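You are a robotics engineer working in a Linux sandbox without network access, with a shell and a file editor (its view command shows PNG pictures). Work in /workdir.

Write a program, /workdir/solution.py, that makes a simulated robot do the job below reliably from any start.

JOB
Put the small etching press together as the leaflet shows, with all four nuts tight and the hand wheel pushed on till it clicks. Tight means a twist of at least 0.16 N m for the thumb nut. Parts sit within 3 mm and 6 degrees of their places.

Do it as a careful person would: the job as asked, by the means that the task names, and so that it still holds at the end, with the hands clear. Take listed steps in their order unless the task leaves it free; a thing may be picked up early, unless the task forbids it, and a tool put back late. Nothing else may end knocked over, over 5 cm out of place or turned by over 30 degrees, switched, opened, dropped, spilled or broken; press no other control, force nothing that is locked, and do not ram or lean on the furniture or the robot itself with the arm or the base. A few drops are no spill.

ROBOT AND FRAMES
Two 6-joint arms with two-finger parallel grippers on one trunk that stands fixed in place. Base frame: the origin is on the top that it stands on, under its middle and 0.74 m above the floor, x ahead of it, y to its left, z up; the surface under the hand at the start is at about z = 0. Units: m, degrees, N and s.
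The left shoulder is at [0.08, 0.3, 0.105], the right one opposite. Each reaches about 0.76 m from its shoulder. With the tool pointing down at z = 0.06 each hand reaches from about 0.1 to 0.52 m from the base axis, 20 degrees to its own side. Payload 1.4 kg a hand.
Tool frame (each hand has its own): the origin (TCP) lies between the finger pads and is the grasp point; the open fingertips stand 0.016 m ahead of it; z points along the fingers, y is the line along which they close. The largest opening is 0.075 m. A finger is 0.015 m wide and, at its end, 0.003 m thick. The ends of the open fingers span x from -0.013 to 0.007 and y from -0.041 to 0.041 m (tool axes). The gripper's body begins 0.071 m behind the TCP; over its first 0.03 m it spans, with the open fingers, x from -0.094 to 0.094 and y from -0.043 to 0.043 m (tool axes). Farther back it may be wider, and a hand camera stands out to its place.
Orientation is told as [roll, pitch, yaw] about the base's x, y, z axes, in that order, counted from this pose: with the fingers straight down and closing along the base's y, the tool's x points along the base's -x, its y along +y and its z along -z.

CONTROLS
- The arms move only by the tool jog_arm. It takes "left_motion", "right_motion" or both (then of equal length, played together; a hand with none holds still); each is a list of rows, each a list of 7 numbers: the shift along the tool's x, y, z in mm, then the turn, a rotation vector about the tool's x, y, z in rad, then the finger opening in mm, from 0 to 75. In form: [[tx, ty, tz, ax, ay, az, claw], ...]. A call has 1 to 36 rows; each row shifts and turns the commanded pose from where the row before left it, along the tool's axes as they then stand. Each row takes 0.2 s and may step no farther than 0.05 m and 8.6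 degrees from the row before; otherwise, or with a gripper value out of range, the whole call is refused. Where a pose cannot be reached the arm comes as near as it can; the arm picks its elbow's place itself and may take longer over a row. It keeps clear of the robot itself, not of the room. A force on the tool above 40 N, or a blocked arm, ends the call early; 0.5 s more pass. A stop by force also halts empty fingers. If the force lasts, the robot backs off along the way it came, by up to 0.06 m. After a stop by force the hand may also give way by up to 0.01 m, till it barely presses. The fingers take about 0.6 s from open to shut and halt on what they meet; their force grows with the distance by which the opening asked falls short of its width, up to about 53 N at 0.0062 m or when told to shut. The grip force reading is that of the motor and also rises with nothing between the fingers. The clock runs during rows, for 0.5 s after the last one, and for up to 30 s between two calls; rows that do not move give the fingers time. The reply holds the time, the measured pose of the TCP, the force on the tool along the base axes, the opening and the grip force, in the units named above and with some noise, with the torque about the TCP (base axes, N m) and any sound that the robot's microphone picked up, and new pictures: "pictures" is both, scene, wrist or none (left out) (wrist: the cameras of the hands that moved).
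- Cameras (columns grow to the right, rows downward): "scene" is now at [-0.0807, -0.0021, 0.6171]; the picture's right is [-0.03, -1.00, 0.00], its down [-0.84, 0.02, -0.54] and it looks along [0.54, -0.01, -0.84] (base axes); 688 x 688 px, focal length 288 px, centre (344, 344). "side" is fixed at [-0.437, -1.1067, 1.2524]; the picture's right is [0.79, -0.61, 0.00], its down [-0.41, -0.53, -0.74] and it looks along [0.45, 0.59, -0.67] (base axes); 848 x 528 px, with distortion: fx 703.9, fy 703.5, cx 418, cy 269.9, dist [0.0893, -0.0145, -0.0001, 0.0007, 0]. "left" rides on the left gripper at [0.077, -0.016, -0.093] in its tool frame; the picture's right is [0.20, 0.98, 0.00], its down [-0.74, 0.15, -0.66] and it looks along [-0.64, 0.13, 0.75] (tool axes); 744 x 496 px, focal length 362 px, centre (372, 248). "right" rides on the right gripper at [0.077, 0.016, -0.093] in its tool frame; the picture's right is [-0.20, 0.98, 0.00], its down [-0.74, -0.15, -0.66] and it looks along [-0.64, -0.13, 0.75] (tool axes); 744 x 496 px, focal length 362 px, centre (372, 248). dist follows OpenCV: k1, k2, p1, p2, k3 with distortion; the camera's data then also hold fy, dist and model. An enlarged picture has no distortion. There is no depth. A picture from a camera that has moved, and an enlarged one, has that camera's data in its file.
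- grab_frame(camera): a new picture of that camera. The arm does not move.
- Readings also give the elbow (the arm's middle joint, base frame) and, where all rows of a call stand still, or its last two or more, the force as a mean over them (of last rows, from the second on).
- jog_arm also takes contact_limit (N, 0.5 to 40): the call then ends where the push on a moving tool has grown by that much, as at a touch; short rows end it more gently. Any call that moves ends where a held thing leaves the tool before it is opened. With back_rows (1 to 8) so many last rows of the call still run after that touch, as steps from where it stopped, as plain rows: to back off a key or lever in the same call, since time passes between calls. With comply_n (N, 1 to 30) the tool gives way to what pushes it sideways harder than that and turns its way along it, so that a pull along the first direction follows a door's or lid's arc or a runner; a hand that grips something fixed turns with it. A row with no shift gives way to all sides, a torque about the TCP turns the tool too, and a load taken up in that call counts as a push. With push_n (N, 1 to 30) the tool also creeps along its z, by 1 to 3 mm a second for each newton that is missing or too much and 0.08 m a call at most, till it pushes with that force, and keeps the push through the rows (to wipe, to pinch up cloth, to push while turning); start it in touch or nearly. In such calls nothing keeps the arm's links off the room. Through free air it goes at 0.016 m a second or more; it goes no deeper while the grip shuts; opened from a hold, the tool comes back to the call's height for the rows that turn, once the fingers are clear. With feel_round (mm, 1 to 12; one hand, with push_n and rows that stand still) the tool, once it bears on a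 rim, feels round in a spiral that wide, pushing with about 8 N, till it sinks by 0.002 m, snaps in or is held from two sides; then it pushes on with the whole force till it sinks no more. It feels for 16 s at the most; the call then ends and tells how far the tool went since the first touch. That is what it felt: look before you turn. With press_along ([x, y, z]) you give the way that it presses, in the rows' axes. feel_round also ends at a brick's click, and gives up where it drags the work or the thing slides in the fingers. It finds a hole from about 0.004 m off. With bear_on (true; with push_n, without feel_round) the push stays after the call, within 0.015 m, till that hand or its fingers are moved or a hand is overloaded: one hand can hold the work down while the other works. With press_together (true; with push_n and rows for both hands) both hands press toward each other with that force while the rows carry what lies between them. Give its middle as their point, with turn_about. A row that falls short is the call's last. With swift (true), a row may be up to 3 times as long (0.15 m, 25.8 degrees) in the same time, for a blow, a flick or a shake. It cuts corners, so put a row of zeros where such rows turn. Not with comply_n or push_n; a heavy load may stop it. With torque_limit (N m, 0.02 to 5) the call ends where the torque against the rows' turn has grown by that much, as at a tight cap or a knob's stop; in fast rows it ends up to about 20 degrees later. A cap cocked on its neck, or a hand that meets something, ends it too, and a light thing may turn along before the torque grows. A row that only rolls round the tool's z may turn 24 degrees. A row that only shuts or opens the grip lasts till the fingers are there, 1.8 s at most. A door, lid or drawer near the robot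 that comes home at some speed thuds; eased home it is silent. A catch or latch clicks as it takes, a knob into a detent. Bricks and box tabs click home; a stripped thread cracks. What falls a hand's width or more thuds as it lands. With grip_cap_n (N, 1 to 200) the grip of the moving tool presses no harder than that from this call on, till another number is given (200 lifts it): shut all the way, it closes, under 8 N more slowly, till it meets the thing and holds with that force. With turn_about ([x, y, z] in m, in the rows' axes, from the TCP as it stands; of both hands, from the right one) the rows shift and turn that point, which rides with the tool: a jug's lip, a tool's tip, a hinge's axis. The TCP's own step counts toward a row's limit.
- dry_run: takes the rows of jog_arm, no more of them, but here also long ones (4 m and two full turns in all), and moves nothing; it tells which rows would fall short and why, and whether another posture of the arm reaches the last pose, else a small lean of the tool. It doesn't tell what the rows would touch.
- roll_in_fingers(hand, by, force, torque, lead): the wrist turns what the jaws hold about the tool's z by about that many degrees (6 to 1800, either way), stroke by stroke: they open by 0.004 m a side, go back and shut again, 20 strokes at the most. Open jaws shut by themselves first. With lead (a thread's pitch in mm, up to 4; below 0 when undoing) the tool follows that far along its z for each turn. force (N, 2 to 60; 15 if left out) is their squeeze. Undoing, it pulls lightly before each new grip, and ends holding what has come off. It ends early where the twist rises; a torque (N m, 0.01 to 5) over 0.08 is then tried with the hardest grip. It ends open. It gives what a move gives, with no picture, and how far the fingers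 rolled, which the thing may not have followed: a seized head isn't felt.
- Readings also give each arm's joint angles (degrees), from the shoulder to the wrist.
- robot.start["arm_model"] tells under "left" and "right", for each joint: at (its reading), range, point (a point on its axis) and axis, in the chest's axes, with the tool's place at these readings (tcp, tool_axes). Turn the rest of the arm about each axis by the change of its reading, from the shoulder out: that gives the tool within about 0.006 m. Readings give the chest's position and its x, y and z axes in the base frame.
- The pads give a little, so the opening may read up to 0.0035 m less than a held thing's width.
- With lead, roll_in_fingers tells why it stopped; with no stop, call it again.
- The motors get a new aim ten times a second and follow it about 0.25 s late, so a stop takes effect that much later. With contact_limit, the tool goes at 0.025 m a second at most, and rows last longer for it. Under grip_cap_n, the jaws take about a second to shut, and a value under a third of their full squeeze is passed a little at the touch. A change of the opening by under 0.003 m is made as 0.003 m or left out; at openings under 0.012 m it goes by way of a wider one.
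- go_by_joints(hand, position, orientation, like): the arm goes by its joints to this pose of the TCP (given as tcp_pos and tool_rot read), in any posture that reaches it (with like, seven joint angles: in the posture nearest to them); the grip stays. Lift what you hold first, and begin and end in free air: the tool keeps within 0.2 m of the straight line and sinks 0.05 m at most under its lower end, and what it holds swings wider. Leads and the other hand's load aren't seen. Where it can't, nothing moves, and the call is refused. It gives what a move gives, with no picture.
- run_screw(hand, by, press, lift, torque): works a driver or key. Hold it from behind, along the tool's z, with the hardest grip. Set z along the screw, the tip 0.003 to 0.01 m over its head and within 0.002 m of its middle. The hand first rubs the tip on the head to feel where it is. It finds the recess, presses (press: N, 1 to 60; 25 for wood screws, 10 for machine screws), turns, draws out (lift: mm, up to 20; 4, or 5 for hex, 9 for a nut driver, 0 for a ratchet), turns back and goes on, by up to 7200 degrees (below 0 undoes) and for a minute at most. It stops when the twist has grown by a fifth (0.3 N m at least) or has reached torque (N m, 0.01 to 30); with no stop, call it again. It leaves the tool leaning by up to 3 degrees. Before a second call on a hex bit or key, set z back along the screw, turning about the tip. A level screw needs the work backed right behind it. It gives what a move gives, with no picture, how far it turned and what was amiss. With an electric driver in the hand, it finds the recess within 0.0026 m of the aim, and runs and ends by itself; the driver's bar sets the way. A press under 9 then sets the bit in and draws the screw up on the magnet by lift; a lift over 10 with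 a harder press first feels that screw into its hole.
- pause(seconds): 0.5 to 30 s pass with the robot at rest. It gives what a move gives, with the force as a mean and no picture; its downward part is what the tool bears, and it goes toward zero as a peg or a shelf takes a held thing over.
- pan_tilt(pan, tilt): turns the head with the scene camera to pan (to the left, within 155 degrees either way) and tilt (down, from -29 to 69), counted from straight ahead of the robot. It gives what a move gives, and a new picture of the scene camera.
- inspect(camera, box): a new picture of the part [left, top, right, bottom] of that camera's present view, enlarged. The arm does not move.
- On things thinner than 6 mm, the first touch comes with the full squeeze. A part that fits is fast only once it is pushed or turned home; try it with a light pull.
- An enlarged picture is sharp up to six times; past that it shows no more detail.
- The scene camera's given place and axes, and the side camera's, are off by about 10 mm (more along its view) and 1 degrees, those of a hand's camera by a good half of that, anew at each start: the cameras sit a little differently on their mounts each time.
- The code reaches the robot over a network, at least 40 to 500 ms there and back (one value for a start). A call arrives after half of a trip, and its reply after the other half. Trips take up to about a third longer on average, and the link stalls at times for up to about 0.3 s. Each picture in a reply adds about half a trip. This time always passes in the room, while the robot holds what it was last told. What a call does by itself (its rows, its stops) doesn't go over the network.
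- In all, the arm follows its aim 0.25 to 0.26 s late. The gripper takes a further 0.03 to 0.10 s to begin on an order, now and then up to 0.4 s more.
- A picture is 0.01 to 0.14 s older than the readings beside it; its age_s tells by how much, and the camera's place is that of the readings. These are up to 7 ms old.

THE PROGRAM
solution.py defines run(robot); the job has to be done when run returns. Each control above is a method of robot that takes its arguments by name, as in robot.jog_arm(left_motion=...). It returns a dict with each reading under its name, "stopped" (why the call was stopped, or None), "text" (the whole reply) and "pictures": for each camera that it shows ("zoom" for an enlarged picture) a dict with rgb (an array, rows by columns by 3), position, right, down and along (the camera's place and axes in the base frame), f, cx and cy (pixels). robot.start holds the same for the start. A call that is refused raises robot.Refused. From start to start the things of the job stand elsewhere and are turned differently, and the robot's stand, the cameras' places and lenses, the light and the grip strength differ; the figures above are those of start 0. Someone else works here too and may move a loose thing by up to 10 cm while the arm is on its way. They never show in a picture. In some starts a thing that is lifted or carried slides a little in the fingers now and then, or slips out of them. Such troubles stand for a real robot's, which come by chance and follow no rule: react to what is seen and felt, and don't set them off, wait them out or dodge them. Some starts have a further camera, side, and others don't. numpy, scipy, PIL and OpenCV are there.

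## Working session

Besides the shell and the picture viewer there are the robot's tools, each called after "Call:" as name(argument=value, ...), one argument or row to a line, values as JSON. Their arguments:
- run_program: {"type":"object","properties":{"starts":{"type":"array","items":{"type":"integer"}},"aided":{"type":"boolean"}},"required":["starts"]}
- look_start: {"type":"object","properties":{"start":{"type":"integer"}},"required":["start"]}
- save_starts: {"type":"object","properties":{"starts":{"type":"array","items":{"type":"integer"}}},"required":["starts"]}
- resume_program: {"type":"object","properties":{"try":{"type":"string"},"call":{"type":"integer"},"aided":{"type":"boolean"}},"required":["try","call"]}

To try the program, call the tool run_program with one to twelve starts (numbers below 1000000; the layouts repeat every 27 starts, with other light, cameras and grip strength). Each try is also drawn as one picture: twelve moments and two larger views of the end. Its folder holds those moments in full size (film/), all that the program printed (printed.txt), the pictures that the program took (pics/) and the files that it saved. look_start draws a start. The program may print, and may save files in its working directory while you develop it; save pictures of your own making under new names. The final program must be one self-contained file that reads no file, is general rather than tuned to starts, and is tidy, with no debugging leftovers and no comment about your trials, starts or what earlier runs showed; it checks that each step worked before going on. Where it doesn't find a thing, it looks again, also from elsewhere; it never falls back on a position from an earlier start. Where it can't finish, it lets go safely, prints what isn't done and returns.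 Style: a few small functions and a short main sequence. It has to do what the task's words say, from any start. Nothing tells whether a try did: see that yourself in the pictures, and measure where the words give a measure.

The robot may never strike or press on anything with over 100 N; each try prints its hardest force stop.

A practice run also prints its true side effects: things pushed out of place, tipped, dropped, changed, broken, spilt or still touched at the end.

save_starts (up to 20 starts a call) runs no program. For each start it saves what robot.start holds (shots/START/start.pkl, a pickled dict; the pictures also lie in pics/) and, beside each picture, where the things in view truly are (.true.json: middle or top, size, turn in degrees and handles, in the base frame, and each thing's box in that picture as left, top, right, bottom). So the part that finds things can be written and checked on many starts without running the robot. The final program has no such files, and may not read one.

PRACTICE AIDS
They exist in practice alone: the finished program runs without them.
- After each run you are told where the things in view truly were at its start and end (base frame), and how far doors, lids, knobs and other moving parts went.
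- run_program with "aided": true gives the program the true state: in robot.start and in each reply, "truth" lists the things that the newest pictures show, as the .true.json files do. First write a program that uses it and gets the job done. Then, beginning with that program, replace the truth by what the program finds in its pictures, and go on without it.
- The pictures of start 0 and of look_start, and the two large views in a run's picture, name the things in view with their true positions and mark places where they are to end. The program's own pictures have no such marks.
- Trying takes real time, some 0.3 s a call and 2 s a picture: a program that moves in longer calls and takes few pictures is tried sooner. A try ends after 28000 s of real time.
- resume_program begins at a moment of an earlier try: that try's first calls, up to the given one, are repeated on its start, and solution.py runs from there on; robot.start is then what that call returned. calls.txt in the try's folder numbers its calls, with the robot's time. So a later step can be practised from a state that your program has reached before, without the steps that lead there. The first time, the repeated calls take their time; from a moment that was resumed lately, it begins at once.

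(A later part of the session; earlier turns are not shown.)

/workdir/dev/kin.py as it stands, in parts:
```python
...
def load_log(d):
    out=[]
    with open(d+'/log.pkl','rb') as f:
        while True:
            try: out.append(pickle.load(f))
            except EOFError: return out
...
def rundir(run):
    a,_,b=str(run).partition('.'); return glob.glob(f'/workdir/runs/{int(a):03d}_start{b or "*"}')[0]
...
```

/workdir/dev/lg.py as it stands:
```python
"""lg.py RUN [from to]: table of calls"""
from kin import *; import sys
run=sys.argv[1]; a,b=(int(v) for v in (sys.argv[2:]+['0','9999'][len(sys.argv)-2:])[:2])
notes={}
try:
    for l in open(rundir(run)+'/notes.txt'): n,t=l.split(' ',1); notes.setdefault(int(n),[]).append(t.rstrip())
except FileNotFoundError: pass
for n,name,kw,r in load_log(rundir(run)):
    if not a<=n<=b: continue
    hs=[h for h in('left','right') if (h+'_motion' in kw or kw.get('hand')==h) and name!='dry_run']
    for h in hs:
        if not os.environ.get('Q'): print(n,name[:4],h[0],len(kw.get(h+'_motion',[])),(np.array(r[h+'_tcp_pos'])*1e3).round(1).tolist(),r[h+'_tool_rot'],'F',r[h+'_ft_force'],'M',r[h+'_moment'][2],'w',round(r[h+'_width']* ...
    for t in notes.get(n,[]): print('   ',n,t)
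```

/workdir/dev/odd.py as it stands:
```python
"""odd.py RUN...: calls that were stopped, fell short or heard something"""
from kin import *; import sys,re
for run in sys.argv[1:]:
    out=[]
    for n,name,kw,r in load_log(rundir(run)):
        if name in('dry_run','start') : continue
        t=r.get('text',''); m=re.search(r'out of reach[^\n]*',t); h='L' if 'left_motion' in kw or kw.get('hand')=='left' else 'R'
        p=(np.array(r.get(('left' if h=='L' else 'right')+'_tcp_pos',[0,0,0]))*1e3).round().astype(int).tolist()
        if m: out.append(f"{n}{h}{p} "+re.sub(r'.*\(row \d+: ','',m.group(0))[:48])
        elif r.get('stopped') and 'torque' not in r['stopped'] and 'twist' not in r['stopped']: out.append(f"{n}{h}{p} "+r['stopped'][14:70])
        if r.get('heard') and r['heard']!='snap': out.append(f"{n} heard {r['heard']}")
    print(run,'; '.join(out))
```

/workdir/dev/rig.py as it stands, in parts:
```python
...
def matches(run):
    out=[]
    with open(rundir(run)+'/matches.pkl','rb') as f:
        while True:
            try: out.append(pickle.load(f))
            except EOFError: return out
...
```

```bash
cd /workdir/dev; cat p_2vis.py; cat rig.py | head -150
```

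```text
# ---------------------------------------------------------------- matching models to pictures

class View:
    """A picture, where its camera is taken to be, and the shapes that stand in the way."""

    def __init__(self, picture, place=None, blockers=()):
        self.rgb, self.f = picture['rgb'], picture['f']
        self.centre = np.array([picture['cx'], picture['cy']]) - .5
        self.size = np.array(self.rgb.shape[1::-1])
        self.pose = camera_pose(picture) if place is None else place
        self.blockers = list(blockers)
        self.smooth = cv2.GaussianBlur(self.rgb.astype(np.float32), (0, 0), .8)

    def move(self, place):
        self.blockers = [(shape, place @ inv(self.pose) @ at) for shape, at in self.blockers]
        self.pose = place

    def pixels(self, points):
        local = (points - self.pose[:3, 3]) @ self.pose[:3, :3]
        return local[..., :2] / np.maximum(local[..., 2:], MM) * self.f + self.centre

    def outline(self, shape, at):
        """The visible edge points of a shape, their pixels, their normals in the picture, their weights."""
        eye = self.pose[:3, 3]
        edges, weight = shape.seen_from(apply(inv(at), eye))
        points = apply(at, edges[:, :3])
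        pixels = self.pixels(points)
        keep = ((pixels > 4) & (pixels < self.size - 5)).all(1)
        for other, place in self.blockers:
            keep[keep] = ~other.hides(apply(inv(place), eye), apply(inv(place), points[keep]))
        along = self.pixels(points + .1 * MM * edges[:, 3:6] @ at[:3, :3].T) - pixels
        normals = along[:, ::-1] * (1, -1) / (norm(along, axis=1)[:, None] + 1e-12)
        return edges[keep, :3], pixels[keep], normals[keep], weight[keep]

    def nearest(self):
        """For each of twelve directions and each pixel, the nearest edge of that direction."""
        gx, gy = (cv2.Sobel(np.sqrt(self.smooth), -1, k, 1 - k) * 12.5 for k in (1, 0))
        edge = cv2.Canny(gx.astype(np.int16), gy.astype(np.int16), 12, 24, L2gradient=True) > 0
        angle, maps = .5 * np.arctan2(2 * (gx * gy).sum(2), (gx * gx - gy * gy).sum(2)), []
        for way in np.arange(12) * np.pi / 12:
            on = edge & (np.abs(np.sin(angle - np.float32(way))) < .3)
            on[0, 0] = True
            label = cv2.distanceTransformWithLabels(np.uint8(~on), cv2.DIST_L2, 5, labelType=cv2.DIST_LABEL_PIXEL)[1]
            maps.append(np.argwhere(on)[:, ::-1].astype(np.int16)[label - 1])
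        return np.array(maps)

    def probe(self, pixels, normals, reach):
        """How far along each normal the best edge lies, and how strong it is."""
        steps = np.arange(-reach - 1, reach + 1.1, .5)
        line = pixels[:, None] + steps[:, None] * normals[:, None]
        profile = sum(cv2.remap(self.smooth, np.float32(line + side * normals[:, None, ::-1] * (1, -1)), None,
                                cv2.INTER_LINEAR, borderMode=cv2.BORDER_REPLICATE) for side in (-1.5, 0, 1.5)) / 3
        slope = norm((profile[:, 2:] - profile[:, :-2]) / np.sqrt(4 * profile.mean(1, keepdims=True) + 20), axis=2)
        a, b, c, steps = slope[:, :-2], slope[:, 1:-1], slope[:, 2:], steps[2:-2]
        merit = np.sqrt(b) * ((b >= a) & (b > c)) * np.exp(-(steps / reach) ** 2)
        best = np.arange(len(pixels)), merit.argmax(1)
        a, b, c = a[best], b[best], c[best]
        return steps[best[1]] + .25 * (a - c) / np.minimum(a - 2 * b + c, -1e-6), b * (merit[best] > 0)

    def slopes(self, at, points, normals, freedom):
        start = self.pixels(apply(at, points))
        moved = [self.pixels(apply(at @ twist(way * 1e-3), points)) for way in freedom]
        return ((np.array(moved) - start) * normals).sum(2).T * 1e3


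def camera_pose(picture):
    axes = np.c_[picture['right'], picture['down'], picture['along']]
    return pose(Rotation.from_matrix(axes).as_matrix(), picture['position'])


def freedom(at, about, shifts, turns):
    """Twists of a thing at a pose that shift it (mm) along and turn it (degrees) about another pose's axes."""
    change, sizes = inv(at) @ about, np.r_[np.ones(3) * shifts * MM, np.ones(3) * turns * DEG]
    return np.array([untwist(change @ twist(way * 1e-3) @ inv(change)) * 1e3 for way in np.diag(sizes) if way.any()])


def search(view, shape, at, ways, tries):
    """Slide many guesses onto the nearest edges; gives the best as amounts of the ways."""
    points, _, normals, weight = view.outline(shape, at)
    points, normals, weight = (a[::len(points) // 200 + 1] for a in (points, normals, weight))
    slopes, weight = view.slopes(at, points, normals, ways), weight * 12 / weight.sum()
    squares = (slopes[:, :, None] * slopes[:, None]).reshape(len(points), -1)
    direction = np.round(np.arctan2(normals[:, 1], normals[:, 0]) * 12 / np.pi).astype(int) % 12
    guesses = np.random.default_rng(0).normal(size=(tries, len(ways))) * np.linspace(0, 1.8, tries)[:, None]
    for scale in (12, 9, 7, 5, 4, 4, 3, 3, 2, 2, 1.5):
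        steps = guesses @ ways
        pixels = view.pixels(apply(at, points @ rot(steps[:, 3:]).transpose(0, 2, 1) + steps[:, None, :3]))
        cell = np.clip(pixels.round(), 0, view.size - 1).astype(int)
        miss = view.nearest[direction, cell[..., 1], cell[..., 0]] - pixels
        close = 1 / (1 + (miss ** 2).sum(2) / scale ** 2)
        order = np.argsort(.02 * (guesses ** 2).sum(1) - close @ weight)
        trust = close ** 2 * weight * 4 / scale ** 2
        stiffness = (trust @ squares).reshape(len(guesses), len(ways), -1) + .3 * np.eye(len(ways))
        pull = (trust * (miss * normals).sum(2)) @ slopes - .1 * guesses
        guesses = (guesses + np.linalg.solve(stiffness, pull[..., None])[..., 0])[order[:max(20, len(order) * 3 // 4)]]
    return guesses[0]


def match(view, shape, at, ways, tries=400):
    """The pose near a guess at which a shape fits the picture, and the share of its edges that are there."""
    if len(view.outline(shape, at)[0]) < 15:
        return at, 0.
    amounts = search(view, shape, at, ways, tries)
    at = at @ twist(amounts @ ways)
    for reach in (5, 4, 3, 2, 2):
        points, pixels, normals, weight = view.outline(shape, at)
        if len(points) < 15:
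            return at, 0.
        offset, strength = view.probe(pixels, normals, reach)
        slopes, more = view.slopes(at, points, normals, ways), np.zeros(len(ways))
        for _ in range(4):
            rest = offset - slopes @ more
            trust = np.clip((strength - .15) / .6, 0, 1) / (1 + (rest / (.35 * reach)) ** 2) ** 2 / (.6 * reach) ** 2
            stiffness = slopes.T @ (slopes * trust[:, None]) + np.eye(len(ways))
            more = np.linalg.solve(stiffness, slopes.T @ (trust * offset) - amounts)
        amounts, at = amounts + more, at @ twist(more @ ways)
    return at, np.average((np.abs(rest) < 1.2) & (strength > .25), weights=weight)


def best(fits):
    return max(fits, key=lambda fit: fit[1])


"""dev wrapper: logging, overlays of matches, state snapshots"""
import sys, os, pickle, time, glob, importlib.util, shutil
import numpy as np, cv2
from kin import Log, load_log, rundir
if os.getcwd().startswith('/workdir/runs/'):
    shutil.copy('/workdir/dev/press.py','press.py'); sys.path.insert(0,os.getcwd())
import press as P
from press import *
NAME={id(v):k for k,v in SHAPES.items()}
def draw(view,items,scale=2,crop=None):
    im=cv2.resize((255*(view.rgb/255.)**.6).astype(np.uint8),None,fx=scale,fy=scale,interpolation=cv2.INTER_CUBIC); U=[]
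    for sh,M in items:
        E,u,n,w=view.outline(sh,M); U.append(u)
        for p,r in zip(u,w): cv2.circle(im,tuple(int(v) for v in ((p+.5)*scale-.5)*16),14,(255,0,0) if r>.5 else (0,255,0),-1,cv2.LINE_AA,4)
    if crop is not None and sum(map(len,U)):
        U=np.vstack(U)*scale; a=np.maximum(U.min(0)-crop,0).astype(int); b=(U.max(0)+crop).astype(int); im=im[a[1]:b[1],a[0]:b[0]]
    return im
SEEN={}
def sname(sh):
    if id(sh) in NAME: return NAME[id(sh)]
    if id(sh) not in SEEN:
        SEEN[id(sh)]=(f'shape{len(SEEN)}',sh); os.makedirs('shapes',exist_ok=True)
        pickle.dump(sh,open(f'shapes/{SEEN[id(sh)][0]}.pkl','wb'))
    return SEEN[id(sh)][0]
def sget(n,run): return SHAPES[n] if n in SHAPES else pickle.load(open(f'{rundir(run)}/shapes/{n}.pkl','rb'))
def hook(robot,verbose=True):
    robot=Log(robot); raw=P.match; f=open('matches.pkl','wb'); init=P.View.__init__
    def vinit(self,picture,*a,**k): init(self,picture,*a,**k); self.n=robot.n
    def match(view,shape,at,ways,tries=400):
        out=raw(view,shape,at,ways,tries)
        pickle.dump(dict(n=view.n,f=view.f,centre=view.centre,pose=view.pose,bl=[(sname(s),p) for s,p in view.blockers],shape=sname(shape),at=at,ways=ways,tries=tries,out=out),f); f.flush()
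        if verbose: note(f'match {sname(shape)} {out[1]:.2f} moved {fmt(gap(at,out[0]))}')
        return out
    follow=P.Arm.follow
    def fol(self,path,*a,**k):
        try: follow(self,path,*a,**k)
        finally: note('   follow miss',fmt(gap(self.place(path[-1]),self.pose)),'dq',np.degrees(self.q-path[-1]).round(2),'bias',np.degrees(self.bias).round(1))
    P.Arm.follow=fol
    P.match=match; P.View.__init__=vinit; P.robot_log=robot; P.note=note; P.fmt=fmt; P.tr=tr
    return robot
def note(*a):
    with open('notes.txt','a') as f: print(P.robot_log.n,*a,file=f)
def truth_survey(job,noise=.008):
    """stand-in for the scene survey"""
    th={}; rng=np.random.default_rng(1)
    for t in job.robot.start['truth']: th[t['name'],tuple(t['centre'])]=t
    job.trays=[]; job.loose={}
    for t in th.values():
        x,y,z=t['centre']; x,y=np.array([x,y])+rng.normal(size=2)*noise; n=t['name'].replace(' pad',''); yaw=t.get('yaw',0)
        if n=='press frame': job.frame=flat(x,y,0,yaw+180)
        elif 'tray' in n: job.trays.append(flat(x,y,0,yaw))
        elif n in SHAPES:
            z={'lower roller':z,'top roller':z,'bed plate':z-.003,'felt':z-.002,'bearing bar':z,'thumb nut':z-.007,'hand wheel':z-.0145}[n]
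            job.loose.setdefault(n,[]).append(flat(x+.01*(n=='top roller'),y,z,yaw+180))
def matches(run):
    out=[]
    with open(rundir(run)+'/matches.pkl','rb') as f:
        while True:
            try: out.append(pickle.load(f))
            except EOFError: return out
def review(run,m):
    files=sorted(glob.glob(f"{rundir(run)}/im/{m['n']:04d}_*.jpg"))
    return View(dict(rgb=cv2.imread(files[0])[...,::-1].copy(),f=m['f'],cx=m['centre'][0]+.5,cy=m['centre'][1]+.5),m['pose'],[(sget(n,run),p) for n,p in m['bl']])
class Pick(pickle.Pickler):
    def persistent_id(s,o): return 'robot' if isinstance(o,Log) else 'S'+NAME[id(o)] if id(o) in NAME else None
def save(job,tag):
    with open(f'state_{tag}.pkl','wb') as f: Pick(f).dump(job)
    print(f'== {tag}: call {job.robot.n} clock {max(a.reply["clock"] for a in job.arms)}')
def load(robot,run,tag):
    class Un(pickle.Unpickler):
        def persistent_load(s,k): return robot if k=='robot' else SHAPES[k[1:]]
    return Un(open(f'{rundir(run)}/state_{tag}.pkl','rb')).load()
def fmt(d): return f'[{d[0]*1e3:.1f} {d[1]*1e3:.1f} {d[2]*1e3:.1f} | {d[3]/DEG:.1f} {d[4]/DEG:.1f} {d[5]/DEG:.1f}]'
def tr(robot,name): return [(t['centre'],t['yaw'],t['tilt']) for t in robot.__dict__.get('truth') or [] if name in t['name']]
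def txt(r): return [l for l in r['text'].split('\n') if not l.startswith(('clock','left_','right_','chest','head','left joints','right joints'))]
def rebuilt(job):
    old=job.built; job.built=copy.copy(SHAPES['frame']); job.built.planes=job.built.planes+old.planes[len(job.built.planes):]
def tiles(job):
    sc=View(job.robot.start['pictures']['scene']); out=[]
    for y in (.36,-.03,-.42):
        u=np.clip(sc.pixels(np.array([.26,y,0])),115,688-115).round()
        out.append(job.robot.inspect(camera='scene',box=[int(v) for v in (*(u-115),*(u+115))]))
    return out
def fake_survey(job,noise=.006):
    for arm in job.arms: arm.park()
    job.busy=None; first=job.frame is None
    th={(t['name'],tuple(t['centre'])):t for r in [job.robot.start]*first+tiles(job) for t in r.get('truth') or []}
    rng=np.random.default_rng(job.robot.n); job.trays=[]; job.loose={}
    note('TRUTH',[(t['name'],t['centre'],t.get('yaw'),t.get('tilt')) for t in th.values() if 'tray' not in t['name'] and 'yaw' in t])
    fr=[flat(*t['centre'][:2],0,t['yaw']+180) for t in th.values() if t['name']=='press frame'][0]
    if first or norm(gap(job.frame,fr)[:2])>.02: job.frame_moved(fr)
    for t in th.values():
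        x,y,z=t['centre']; l=apply(inv(fr),t['centre']); x,y=np.array([x,y])+rng.normal(size=2)*noise; n=t['name'].replace(' pad',''); yaw=t.get('yaw',0)
        if 'tray' in n: job.trays.append(flat(x,y,0,yaw))
        elif n in SHAPES and not(abs(l[0])<.1 and abs(l[1])<.055):
            z={'lower roller':z,'top roller':z,'bed plate':z-.003,'felt':z-.002,'bearing bar':z,'thumb nut':z-.007,'hand wheel':z-.0145}[n]
            at=flat(x,y,z,yaw+180)
            job.loose.setdefault(n,[]).append(at@shift(y=-.01*(n=='top roller')))
def fake_seek(job,name):
    fake_survey(job)
    if not job.loose.get(name): raise Trouble(f'no {name} is to be seen')

def report(job):
    """truth of the parts in the frame (aided only)"""
    sc=View(job.robot.pan_tilt(pan=0,tilt=57)['pictures']['scene']); u=sc.pixels(job.frame[:3,3]+(0,0,.04))
    r=job.robot.inspect(camera='scene',box=[int(v) for v in (*(u-65),*(u+65))]); T=[t for t in r.get('truth') or [] if 'yaw' in t]
    fr=[flat(*t['centre'][:2],0,t['yaw']+180) for t in T if t['name']=='press frame']
    if not fr: return
    out=[]
    for t in T:
        l=apply(inv(fr[0]),t['centre'])*1e3
        if abs(l[0])<110 and abs(l[1])<90 and t['name']!='press frame': out.append(f"{t['name'][:9]} {l[0]:.1f},{l[1]:.1f},{l[2]:.1f}"+(f" y{(t['yaw']-yaw_of(fr[0])+90)%180-90:.1f}" if t['name'][:3] in('bed','fel','bea') else ''))
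    print('END','; '.join(out)); note('END','; '.join(out))
def snapshots(extra=None):
    raw=P.persist
    def persist(step,job):
        if extra: extra(step,job)
        raw(step,job); tag=step.__name__+(str(11-len(job.todo)) if step is P.mount else '')
        with open(f'state_{tag}.pkl','wb') as f: Pick(f).dump(job)
        note('STATE',tag,max(a.reply["clock"] for a in job.arms)); P.last_job=job
    P.persist=persist
```

```bash
cd /workdir/dev; cat mv.py; python3 odd.py 34.41 34.42 34.43 34.46 | cut -c1-260; ls ../runs | tr '\n' ' '
```

```text
"""jumps of things lying low between pictures, far from both hands' paths"""
from kin import *; import sys,glob,re
for d in sorted(sum((glob.glob(f'/workdir/runs/0{r}_*') for r in sys.argv[1:]),[])):
    last={}; near={}; out=[]; bmax=0
    for n,name,kw,r in load_log(d):
        hands=[np.array(r[h+'_tcp_pos']) for h in('left','right') if h+'_tcp_pos' in r]
        for k,c in last.items():
            if any(np.linalg.norm(h-c)<.11 and h[2]<.075 for h in hands): near[k]=True
        if not r.get('pictures'): continue
        T=[t for t in r.get('truth') or [] if 'yaw' in t]; names=[t['name'] for t in T]
        for t in T:
            k=t['name']
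            if k in('thumb nut','bearing bar') or 'tray' in k: continue
            c=np.array(t['centre'])
            if k in last and np.linalg.norm(c-last[k])>.012 and not near.get(k) and last[k][2]<.052 and c[2]<.052: out.append((n,k,(last[k]*1e3).round().tolist(),(c*1e3).round().tolist()))
            last[k]=c; near[k]=any(np.linalg.norm(h-c)<.11 and h[2]<.075 for h in hands)
    B=[max(abs(float(v)) for v in re.findall(r'-?\d+\.\d*',l.split('bias')[1])) for l in open(d+'/notes.txt') if 'bias' in l]
    print(d[-11:],'bias',np.quantile(B,[.9,.99,1]).round(1),out[:3])
34.41 895R[227, -263, 60]  6 (right hand): the held thing left the tool; the comma; 955L[163, 126, 124] the arm would meet the robot's body; short by 0.; 958L[166, 130, 125] the arm would meet the robot's body; short by 0.; 974L[163, 124, 118] the arm would me
34.42 
34.43 
34.46 71R[178, -111, 31]  1 (right hand): the arm was blocked; the commanded pose; 233R[138, 149, 24] the arm would meet the robot's body; short by 0.
001_start0 003_start0 004_start0 005_start0 006_start0 007_start0 008_start3 009_start3 010_start3 011_start3 012_start3 013_start0 013_start1 013_start5 014_start3 015_start3 016_start3 017_start3 018_start3 019_start3 020_start3 021_start3 022_start3 023_start3 024_start3 025_start3 026_start0 026_start1 026_start2 026_start4 026_start5 026_start6 027_start28 027_start29 027_start30 027_start32 027_start33 027_start34 027_start35 027_start36 027_start37 027_start38 027_start39 027_start40 028_start2 028_start5 028_start6 028_start7 028_start8 028_start9 029_start5 030_start59 030_start63 030_start64 030_start65 030_start66 030_start67 031_start90 031_start91 031_start93 031_start94 032_start81 032_start82 032_start84 032_start85 032_start87 032_start88 033_start14 033_start15 033_start16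 033_start17 033_start18 033_start19 034_start41 034_start42 034_start43 034_start46 
```

```bash
cd /workdir/dev; cat > off.py <<'E'
from rig import *
import re
rows=[]
for run in sys.argv[1:]:
    d=rundir(run); L={n:(name,kw) for n,name,kw,r in load_log(d)}
    S=[]
    for l in open(d+'/notes.txt'):
        if ' SURVEY ' in l:
            v=[float(x) for x in re.findall(r'-?\d+\.\d',l)[:12]]; S.append((int(l.split()[0]),np.array(v[:2]),np.array(v[6:8])))
    fr={}; done=set()
    for m in matches(run):
        name,kw=L[m['n']]
        if name!='grab_frame': continue
        side=kw['camera']
        if (m['shape']=='frame' or m['shape'].startswith('shape')) and m['out'][1]>.5 and len(m['ways'])==9: fr[side]=m['out'][0][:2,3]*1e3
        if m['tries']==1975 and m['n'] not in done and m['out'][1]>.5 and side in fr:
            done.add(m['n']); s=[s for s in S if s[0]<=m['n']][-1]
            if m['at'][0,3]<.2 and abs(m['at'][1,3])<.2: continue
            mv=(m['out'][0]-m['at'])[:2,3]*1e3; raw=mv+s[2]; own=fr[side]-(s[1]-s[2])
            rows.append((run,side,m['shape'],*mv,*raw,*(raw-own),*(raw-own/2),*(raw-s[2]/2)))
for side in('left','right'):
    A=np.array([r[3:] for r in rows if r[1]==side]).reshape(-1,5,2); N=norm(A,axis=2)
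    print(side,len(A),'now/zero/own/halfown/halfnow mean',N.mean(0).round(1),'q90',np.quantile(N,.9,axis=0).round(1),'max',N.max(0).round(1))
for r in sorted(rows,key=lambda r:-np.hypot(*r[3:5]))[:12]: print(r[:3],np.round(r[3:]))
E
python3 off.py 28.2 28.5 28.6 28.7 28.8 28.9 30.59 30.63 30.64 30.65 30.66 30.67 32.81 32.82 32.84 32.85 32.87 32.88 34.41 34.42 34.43 34.46
```

```text
left 74 now/zero/own/halfown/halfnow mean [ 9.3 18.8  9.1 12.5 12.6] q90 [15.1 35.6 15.4 24.3 24.5] max [27.  56.6 28.4 41.2 40.3]
right 174 now/zero/own/halfown/halfnow mean [12.1 18.1  8.6 11.8 13.3] q90 [23.5 31.1 14.5 20.4 23.8] max [41.9 44.8 55.1 49.9 43.3]
('28.6', 'right', 'hand wheel') [42. -3. 45.  3. 55.  6. 50.  4. 43.  0.]
('30.65', 'right', 'thumb nut') [-27. -11. -33.  -0. -27. -11. -30.  -6. -30.  -6.]
('34.41', 'right', 'thumb nut') [-29.   5.  -6.  34.  -2.   5.  -4.  20. -17.  19.]
('34.41', 'right', 'bearing bar') [-29.   5.  -6.  34.   0.   8.  -3.  21. -17.  20.]
('34.41', 'right', 'bearing bar') [-27.   5.  -4.  34.   1.   5.  -2.  20. -16.  20.]
('34.41', 'right', 'felt') [-27.   1.  -5.  30.   4.  10.  -0.  20. -16.  15.]
('34.41', 'left', 'bed plate') [-9. 26. 14. 55. -8. 27.  3. 41.  2. 40.]
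('34.41', 'right', 'thumb nut') [-26.   6.  -4.  35.   1.   5.  -2.  20. -15.  20.]
('34.43', 'right', 'thumb nut') [-26.   1. -23. -21. -18.  10. -20.  -5. -25. -10.]
('28.5', 'right', 'thumb nut') [  5. -26.   3. -29.   3. -18.   3. -23.   4. -27.]
('32.87', 'right', 'bearing bar') [-26.  -2. -35.  15. -12.   6. -24.  11. -31.   7.]
('34.41', 'right', 'thumb nut') [-26.   0.  -3.  29.   2.  -2.  -1.  14. -15.  15.]
```

```bash
cd /workdir/dev; python3 lg.py 34.41 940 1010 | grep -v "follow miss" | cut -c1-260; Q=1 python3 lg.py 34.41 0 2000 | grep -E "FRAME|TROUBLE|END|STATE" | cut -c1-250
```

```text
941 jog_ l 35 [116.3, 141.8, 146.1] [-12.7, 20.9, -14.3] F [6.1, -1.8, 2.3] M -0.12 w 67.1 0   
942 jog_ l 5 [122.7, 139.7, 113.3] [-6.4, 29.4, -15.2] F [-3.9, 4.6, -1.8] M 0.13 w 67.1 0   
    943 match hand wheel 0.80 moved [22.6 0.3 -0.8 | 1.3 0.2 0.0]
944 jog_ l 8 [161.6, 135.1, 76.9] [0.2, 36.7, -14.0] F [-6.7, 3.4, -1.3] M 0.13 w 67.1 0   
945 jog_ l 3 [161.0, 135.6, 59.5] [0.7, 38.1, -14.1] F [0.1, -0.4, 3.7] M 0.08 w 67.1 0   
    946 match hand wheel 0.90 moved [-0.8 -1.0 3.4 | -0.2 0.8 0.0]
    946 STEER [0.3 1.8 3.0 | 0.3 -0.9 -0.1]
947 jog_ l 10 [159.0, 134.3, 55.8] [0.0, 39.2, -14.5] F [1.4, 0.5, 3.1] M 0.0 w 67.1 0   
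    948 match hand wheel 0.89 moved [-0.3 -0.2 0.1 | -0.4 0.3 0.0]
    948 STEER [-1.1 0.5 -0.7 | 0.1 0.1 0.1]
949 jog_ l 8 [158.8, 134.3, 37.7] [-0.1, 39.0, -14.6] F [0.7, 1.5, 3.0] M 0.02 w 67.1 0   
    949 GRASP hand wheel [-0.9 0.2 -0.8 | 0.1 -0.2 -0.1]
950 jog_ l 1 [159.0, 134.1, 37.3] [-0.1, 39.0, -14.7] F [-0.2, 1.7, 4.8] M -0.02 w 54.1 59   
951 jog_ l 5 [163.7, 130.2, 64.5] [-0.7, 38.2, -14.9] F [0.7, -0.5, -4.8] M 0.0 w 54.1 60   
    952 match hand wheel 0.90 moved [-0.1 0.3 0.1 | 0.3 0.2 -0.1]
    952 HELD [-0.1 0.2 -1.2 | -0.1 0.5 -0.1]
953 jog_ l 6 [159.9, 132.5, 130.1] [-10.2, 23.0, -14.4] F [3.9, -5.3, 1.3] M -0.11 w 54.1 59   
954 jog_ l 20 [163.1, 125.7, 128.8] [-29.7, -51.6, -62.0] F [3.3, -1.9, 2.9] M 0.08 w 54.1 60   
955 jog_ l 6 [162.8, 126.0, 124.0] [-29.6, -51.7, -62.3] F [0.6, 0.7, 2.6] M 0.05 w 54.1 60   ["left hand out of reach, approached as far as the arm can: row 2 (row 2: the arm would meet the robot's body; short by 0.015 m and 2.0 degrees)"]
    955 TROUBLE the left arm was stopped (out of reach)
956 jog_ l 2 [162.9, 126.0, 123.9] [-29.5, -51.7, -62.3] F [1.0, 0.4, 3.1] M 0.05 w 54.1 60   
957 jog_ l 2 [162.8, 126.0, 123.8] [-29.6, -51.7, -62.3] F [1.2, 0.4, 2.3] M 0.07 w 54.1 60   
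958 jog_ l 5 [166.3, 129.5, 125.2] [-29.1, -53.3, -62.5] F [-3.5, -3.1, -2.0] M 0.12 w 54.1 60   ["left hand out of reach, approached as far as the arm can: row 2 (row 2: the arm would meet the robot's body; short by 0.003 m and 1.0 degrees)"]
959 jog_ r 2 [73.7, -568.7, 152.4] [-1.9, -3.5, -80.3] F [-0.9, 1.8, -1.0] M 0.04 w 67.9 0   
960 jog_ r 2 [73.4, -568.8, 152.5] [-1.9, -3.5, -80.3] F [0.0, -0.5, 0.4] M -0.03 w 67.9 0   
961 jog_ r 3 [73.4, -568.7, 152.5] [-1.9, -3.5, -80.3] F [-0.5, -0.9, 0.4] M -0.03 w 67.9 0   
962 jog_ l 3 [163.3, 131.6, 143.4] [-30.0, -52.8, -62.0] F [-5.2, -3.3, -5.3] M 0.06 w 54.1 59   
963 go_b l 0 [161.7, 131.6, 143.4] [-30.3, -52.6, -61.9] F [-0.8, 1.1, -4.6] M -0.02 w 54.1 60   
964 jog_ l 36 [99.0, 548.0, 149.1] [-2.9, 1.6, 80.7] F [0.3, -8.2, -5.8] M -0.09 w 54.1 59   
965 jog_ l 3 [85.3, 552.8, 149.6] [-1.6, 2.3, 84.4] F [0.7, -5.9, -4.5] M -0.09 w 54.1 60   
966 go_b r 0 [73.3, -568.7, 152.4] [-1.9, -3.5, -80.3] F [0.3, -0.2, -0.3] M 0.0 w 67.9 0   
967 jog_ r 4 [80.4, -569.7, 151.8] [-0.6, -2.9, -80.4] F [-1.7, 7.8, -6.0] M 0.08 w 67.9 0   
    971 match shape29 0.86 moved [-0.1 0.0 0.3 | 0.0 0.0 -1.4]
    971 match shape29 0.32 moved [-9.2 -23.3 -24.3 | 0.0 0.0 10.7]
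    971 match shape29 0.20 moved [-7.1 2.9 0.1 | 0.0 0.0 29.4]
    971 match shape29 0.25 moved [6.5 -7.6 -18.9 | 0.0 0.0 -21.1]
    971 match shape29 0.26 moved [-2.2 -0.2 -9.5 | 0.0 0.0 6.6]
    971 match shape29 0.17 moved [-8.6 0.7 -12.2 | 0.0 0.0 6.5]
    971 match shape29 0.27 moved [-3.2 -2.3 -9.6 | 0.0 0.0 -18.2]
    971 match tray 0.66 moved [17.5 12.5 -21.5 | 0.0 0.0 0.8]
    971 match tray 0.87 moved [17.8 0.5 -22.8 | 0.0 0.0 1.7]
    971 match tray 0.15 moved [4.6 -24.2 16.7 | 0.0 0.0 -12.6]
    971 match hand wheel 0.37 moved [1.4 -6.6 -9.4 | 0.0 0.0 0.0]
    971 match hand wheel 0.50 moved [1.1 -6.1 -4.3 | 2.0 5.1 1.7]
    971 match hand wheel 0.36 moved [1.3 -5.6 -5.2 | 4.2 5.5 -2.4]
    971 match hand wheel 0.43 moved [0.4 -7.9 -9.4 | 0.2 -4.6 2.1]
    971 match hand wheel 0.38 moved [-0.6 -9.3 -8.7 | 3.6 2.6 -0.1]
    971 match hand wheel 0.42 moved [0.6 -8.2 -4.8 | 3.2 2.9 1.2]
    971 match hand wheel 0.44 moved [2.4 -4.8 2.8 | 7.4 9.3 5.7]
    971 SURVEY [156.8 -5.7 0.0 | 0.0 0.0 4.3] [-4.1 31.1 0.0 | 0.0 0.0 0.0] 2 {}
972 jog_ l 36 [172.2, 130.5, 128.8] [-28.9, -50.5, -59.5] F [4.2, 3.1, 3.3] M 0.06 w 54.1 60   
973 jog_ l 3 [162.5, 124.2, 128.2] [-28.8, -52.6, -63.3] F [4.0, 2.1, 2.9] M 0.09 w 54.1 60   
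974 jog_ l 5 [162.7, 123.8, 117.6] [-30.0, -51.7, -62.3] F [0.5, 1.2, 3.0] M 0.04 w 54.1 59   ["left hand out of reach, approached as far as the arm can: row 2 (row 2: the arm would meet the robot's body; short by 0.013 m and 0.0 degrees)"]
    974 TROUBLE the left arm was stopped (out of reach)
975 jog_ l 2 [162.7, 123.7, 117.5] [-30.0, -51.7, -62.4] F [0.4, 1.6, 3.3] M 0.02 w 54.1 60   
976 jog_ l 2 [162.3, 123.5, 116.8] [-30.2, -51.6, -62.3] F [0.8, 3.1, 2.3] M 0.02 w 54.1 60   
977 jog_ l 5 [164.3, 125.7, 116.4] [-30.1, -52.5, -62.9] F [-3.6, -3.1, -1.3] M 0.09 w 54.1 60   ["left hand out of reach, approached as far as the arm can: row 2 (row 2: the arm would meet the robot's body; short by 0.004 m and 1.0 degrees)"]
978 jog_ r 2 [80.5, -572.0, 153.0] [-0.6, -3.4, -80.4] F [0.8, 0.1, 0.6] M 0.0 w 67.9 0   
979 jog_ r 2 [81.1, -571.9, 153.1] [-0.6, -3.4, -80.4] F [-0.8, 0.1, -0.6] M 0.01 w 67.9 0   
980 jog_ r 3 [81.1, -571.9, 153.1] [-0.6, -3.4, -80.4] F [-0.2, 0.8, 0.0] M 0.03 w 67.9 0   
981 jog_ l 4 [162.1, 127.3, 143.1] [-30.9, -52.0, -62.5] F [-4.8, -2.4, -4.9] M 0.08 w 54.1 60   
982 go_b l 0 [160.5, 126.9, 142.8] [-31.2, -51.8, -62.4] F [0.2, 2.0, -3.3] M -0.07 w 54.1 60   
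983 jog_ l 36 [99.3, 548.3, 148.2] [-3.1, 1.6, 80.9] F [0.2, -7.9, -5.2] M -0.12 w 54.1 60   
984 jog_ l 3 [84.9, 551.7, 149.6] [-1.4, 2.3, 84.5] F [0.4, -7.3, -5.4] M -0.11 w 54.1 60   
985 go_b r 0 [81.1, -571.9, 153.1] [-0.6, -3.4, -80.4] F [0.2, 0.2, -0.8] M 0.01 w 67.9 0   
986 jog_ r 4 [78.8, -570.7, 152.1] [-0.6, -3.1, -80.2] F [1.9, -6.9, 3.7] M -0.05 w 67.9 0   
    990 match shape29 0.84 moved [0.0 -0.0 0.1 | 0.0 0.0 -1.5]
    990 match shape29 0.32 moved [-9.4 -24.3 -23.8 | 0.0 0.0 10.6]
    990 match shape29 0.18 moved [-4.7 3.0 -6.9 | 0.0 0.0 30.3]
    990 match shape29 0.24 moved [5.3 -9.9 -18.2 | 0.0 0.0 -21.2]
    990 match shape29 0.26 moved [-8.2 -11.3 -22.5 | 0.0 0.0 6.3]
    990 match shape29 0.18 moved [2.6 0.1 -0.3 | 0.0 0.0 27.5]
    990 match shape29 0.21 moved [1.3 0.9 2.7 | 0.0 0.0 -21.3]
    990 match tray 0.73 moved [20.3 16.2 -26.4 | 0.0 0.0 0.9]
    990 match tray 0.87 moved [17.8 0.5 -22.8 | 0.0 0.0 1.7]
    990 match tray 0.16 moved [5.9 -25.0 15.7 | 0.0 0.0 -12.4]
    990 match hand wheel 0.43 moved [4.1 -10.7 9.5 | 0.0 0.0 -0.0]
    990 match hand wheel 0.50 moved [1.2 -5.9 -4.3 | 1.8 5.0 1.7]
    990 match hand wheel 0.37 moved [2.5 -6.2 13.4 | -3.4 12.3 0.9]
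    990 match hand wheel 0.41 moved [0.4 -7.8 -9.4 | 0.3 -4.6 2.2]
    990 match hand wheel 0.34 moved [0.1 -5.9 -3.2 | 5.0 2.6 0.4]
    990 match hand wheel 0.41 moved [0.7 -8.0 -4.7 | 3.3 3.1 1.4]
    990 match hand wheel 0.48 moved [1.7 -1.9 8.9 | 7.5 8.0 5.4]
    990 SURVEY [156.8 -5.7 0.0 | 0.0 0.0 4.3] [-4.2 31.2 0.0 | 0.0 0.0 0.0] 2 {}
991 jog_ l 36 [172.4, 130.2, 128.9] [-29.1, -50.7, -59.5] F [4.8, 1.9, 3.4] M 0.07 w 54.1 59   
992 jog_ l 3 [162.5, 124.1, 129.1] [-28.8, -52.5, -63.2] F [3.5, 1.9, 2.9] M 0.04 w 54.1 60   
993 jog_ l 6 [161.7, 124.0, 64.5] [-30.8, -51.2, -62.0] F [-0.5, 0.3, 4.4] M 0.09 w 54.1 60   
    994 match hand wheel 0.85 moved [-0.0 0.2 0.0 | -0.2 -0.0 0.0]
    994 match shape29 0.86 moved [-3.0 -1.4 -4.8 | 0.8 0.9 0.1]
    994 STEER [-3.0 0.4 3.2 | -0.4 -0.3 0.4]
995 jog_ l 7 [163.4, 101.3, 62.8] [-29.4, -50.0, -63.1] F [0.6, 3.4, 0.7] M -0.09 w 54.1 60   
    996 match hand wheel 0.87 moved [0.0 0.0 -0.0 | 0.1 -0.0 -0.0]
    996 match shape29 0.84 moved [-0.2 -1.3 2.2 | -0.5 -0.2 -0.2]
    996 STEER [-4.2 0.7 7.5 | 0.2 0.9 0.3]
997 jog_ l 9 [164.3, 94.8, 64.1] [-29.8, -50.3, -63.0] F [3.0, 3.3, 2.9] M -0.13 w 54.1 60   
    998 match hand wheel 0.88 moved [0.0 0.0 0.0 | 0.0 -0.0 0.0]
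    998 match shape29 0.81 moved [0.3 -0.2 -0.1 | -0.0 0.0 -0.0]
    998 STEER [-2.2 0.2 0.8 | -0.1 0.5 0.4]
999 jog_ l 10 [164.2, 93.2, 65.2] [-30.2, -50.7, -62.7] F [-1.0, 1.8, 0.7] M -0.08 w 54.1 60   
    1000 match hand wheel 0.86 moved [0.0 -0.0 0.0 | 0.0 -0.0 0.0]
    1000 match shape29 0.79 moved [-0.8 -0.7 0.3 | 0.0 0.0 -0.1]
    1000 STEER [-1.4 -0.6 -0.5 | -0.2 0.0 0.5]
1001 jog_ l 10 [165.4, 92.2, 66.1] [-29.8, -51.2, -63.0] F [-1.6, 2.0, 2.0] M -0.04 w 54.1 60   
    1002 match hand wheel 0.89 moved [-0.0 0.0 -0.1 | 0.3 0.0 -0.1]
    1002 match shape29 0.84 moved [0.0 0.1 0.1 | -0.1 -0.1 0.1]
    1002 STEER [-0.0 0.3 -1.7 | -0.3 0.0 0.1]
1003 jog_ l 8 [164.8, 83.7, 63.9] [-29.4, -50.5, -63.0] F [0.1, 4.9, 1.9] M -0.11 w 54.1 59   
    1003 LOWER [-2.1 0.8 11.8 | 0.4 0.4 0.1]
1004 jog_ l 8 [165.4, 75.2, 64.0] [-29.3, -50.1, -62.8] F [-3.4, 5.2, -2.1] M -0.07 w 54.1 60   
    1004 LOWER [-2.4 0.5 3.1 | 0.8 0.7 0.3]
1005 jog_ l 6 [165.0, 73.3, 63.2] [-29.5, -49.5, -62.4] F [-2.0, 12.0, -1.0] M -0.19 w 54.1 60   
    1005 LOWER [-3.4 1.0 1.4 | 1.3 1.1 0.6]
    1006 match hand wheel 0.89 moved [0.0 0.0 0.2 | -0.4 -0.0 0.1]
    1006 match shape29 0.79 moved [1.2 0.6 0.1 | 0.2 0.0 0.3]
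    1006 LOW hand wheel [-2.1 -0.3 1.1 | 0.9 0.6 0.6]
1007 jog_ r 1 [76.9, -568.3, 151.7] [-0.6, -3.0, -80.4] F [1.0, -8.1, 3.9] M -0.1 w 35.9 0   
1008 jog_ r 36 [249.0, -144.0, 148.9] [-2.8, -50.9, 80.6] F [4.6, -1.3, 4.1] M -0.13 w 35.9 0   
1009 jog_ r 7 [199.9, -99.7, 150.4] [-13.5, -55.5, 107.9] F [5.0, -1.4, 3.8] M -0.14 w 35.9 0   
1010 jog_ r 6 [198.7, -100.2, 68.9] [-9.9, -55.0, 104.9] F [-0.4, -1.4, 3.7] M -0.07 w 35.9 0   
    12 STATE wake 17.8
    12 FRAME [-158.1 -70.7 0.0 | 0.0 0.0 78.0] [([0.361, 0.091, 0.05], 102.0, 0)]
    59 FRAME [-13.7 -51.5 0.0 | 0.0 0.0 5.4] [([0.219, 0.042, 0.05], 172.0, 0)]
    88 FRAME [11.1 -3.1 0.0 | 0.0 0.0 -4.0] [([0.168, -0.01, 0.05], -176.0, 0)]
    112 STATE place_frame 180.8
    152 STATE mount1 248.9
    188 STATE mount2 305.6
    223 STATE mount3 364.9
    263 STATE mount4 429.6
    308 STATE mount5 503.2
    347 STATE mount6 559.0
    474 STATE mount7 844.6
    616 STATE mount8 1157.6
    744 STATE mount9 1455.8
    875 STATE mount10 1767.8
    895 TROUBLE the right arm was stopped (stopped in row 6 (right hand): the held thing left the tool; the commanded pose is now the measured one)
    955 TROUBLE the left arm was stopped (out of reach)
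    974 TROUBLE the left arm was stopped (out of reach)
    1038 STATE mount11 2068.8
    1045 TROUBLE the left arm was stopped (out of reach)
    1052 TROUBLE the left arm was stopped (out of reach)
    1077 STATE clear_hands 2118.6
    1079 END lower rol -0.9,1.1,25.0; bed plate 0.9,-1.1,42.0 y-1.0; felt pad 1.0,-0.1,47.0 y0.0; top rolle -0.4,9.0,62.0; bearing b -0.1,41.1,78.0 y0.0; bearing b -0.8,-40.0,78.0 y0.0; thumb nut 25.9,40.3,95.0; thumb nut -26.2,40.9,95.0; thumb nut -
```

```bash
cd /workdir/dev; mkdir -p old34; cp p_*.py old34/; cat full.py; for r in 28.2 28.5 28.6 28.7 28.8 28.9 30.59 30.63 30.64 30.65 30.66 30.67 32.81 32.82 32.84 32.85 32.87 32.88 34.41 34.46; do echo -n "$r "; Q=1 python3 lg.py $r 0 3000 | grep -E " FRAME" | tail -1 | cut -c1-120 | tr '\n' ' '; Q=1 python3 lg.py $r 0 3000 | grep -c TROUBLE; done
```

```text
import sys; sys.path.insert(0,'/workdir/dev')
from rig import *
def run(robot):
    robot=hook(robot); snapshots()
    P.run(robot); report(P.last_job)
28.2     78 FRAME [-6.2 2.3 0.0 | 0.0 0.0 1.5] [([0.217, -0.031, 0.05], 179.0, 0)] 0
28.5     45 FRAME [6.6 6.3 0.0 | 0.0 0.0 -0.4] [([0.186, -0.031, 0.05], -178.0, 0)] 8
28.6     59 FRAME [-2.2 14.0 0.0 | 0.0 0.0 1.2] [([0.195, -0.049, 0.05], 178.0, 0)] 0
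28.7     53 FRAME [12.9 -10.3 0.0 | 0.0 0.0 1.0] [([0.2, -0.031, 0.05], 174.0, 0)] 1
28.8     88 FRAME [-2.7 -10.7 0.0 | 0.0 0.0 -2.3] [([0.19, -0.024, 0.05], -179.0, 0)] 1
28.9     46 FRAME [10.2 6.8 0.0 | 0.0 0.0 0.7] [([0.173, -0.032, 0.05], 180.0, 0)] 1
30.59     38 FRAME [4.6 8.0 0.0 | 0.0 0.0 -0.8] [([0.189, -0.033, 0.05], -178.0, 0)] 0
30.63     74 FRAME [-9.6 -6.8 0.0 | 0.0 0.0 -0.4] [([0.193, -0.019, 0.05], -179.0, 0)] 2
30.64     118 FRAME [4.2 -6.4 0.0 | 0.0 0.0 -0.9] [([0.18, -0.018, 0.05], -178.0, 0)] 2
30.65     44 FRAME [-3.0 10.8 0.0 | 0.0 0.0 1.9] [([0.187, -0.002, 0.05], 179.0, 0)] 1
30.66     114 FRAME [-4.5 -19.4 0.0 | 0.0 0.0 -0.1] [([0.194, -0.006, 0.05], 176.0, 0)] 1
30.67     50 FRAME [13.8 1.6 0.0 | 0.0 0.0 1.4] [([0.21, -0.03, 0.05], 179.0, 0)] 1
32.81     52 FRAME [-2.8 15.7 0.0 | 0.0 0.0 2.9] [([0.197, -0.036, 0.05], 180.0, 0)] 2
32.82     62 FRAME [10.0 -7.2 0.0 | 0.0 0.0 4.2] [([0.171, -0.025, 0.05], 179.0, 0)] 7
32.84     115 FRAME [-1.7 -10.0 0.0 | 0.0 0.0 0.4] [([0.196, -0.022, 0.05], -179.0, 0)] 6
32.85     46 FRAME [-1.2 -8.7 0.0 | 0.0 0.0 -1.5] [([0.192, -0.017, 0.05], 179.0, 0)] 2
32.87     79 FRAME [0.2 1.2 0.0 | 0.0 0.0 0.0] [([0.203, -0.028, 0.05], 180.0, 0)] 8
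32.88     72 FRAME [3.5 -6.9 0.0 | 0.0 0.0 0.4] [([0.183, -0.02, 0.05], 179.0, 0)] 8
34.41     88 FRAME [11.1 -3.1 0.0 | 0.0 0.0 -4.0] [([0.168, -0.01, 0.05], -176.0, 0)] 5
34.46     90 FRAME [-5.0 -13.0 0.0 | 0.0 0.0 -3.3] [([0.259, -0.096, 0.05], -176.0, 0)] 2
```

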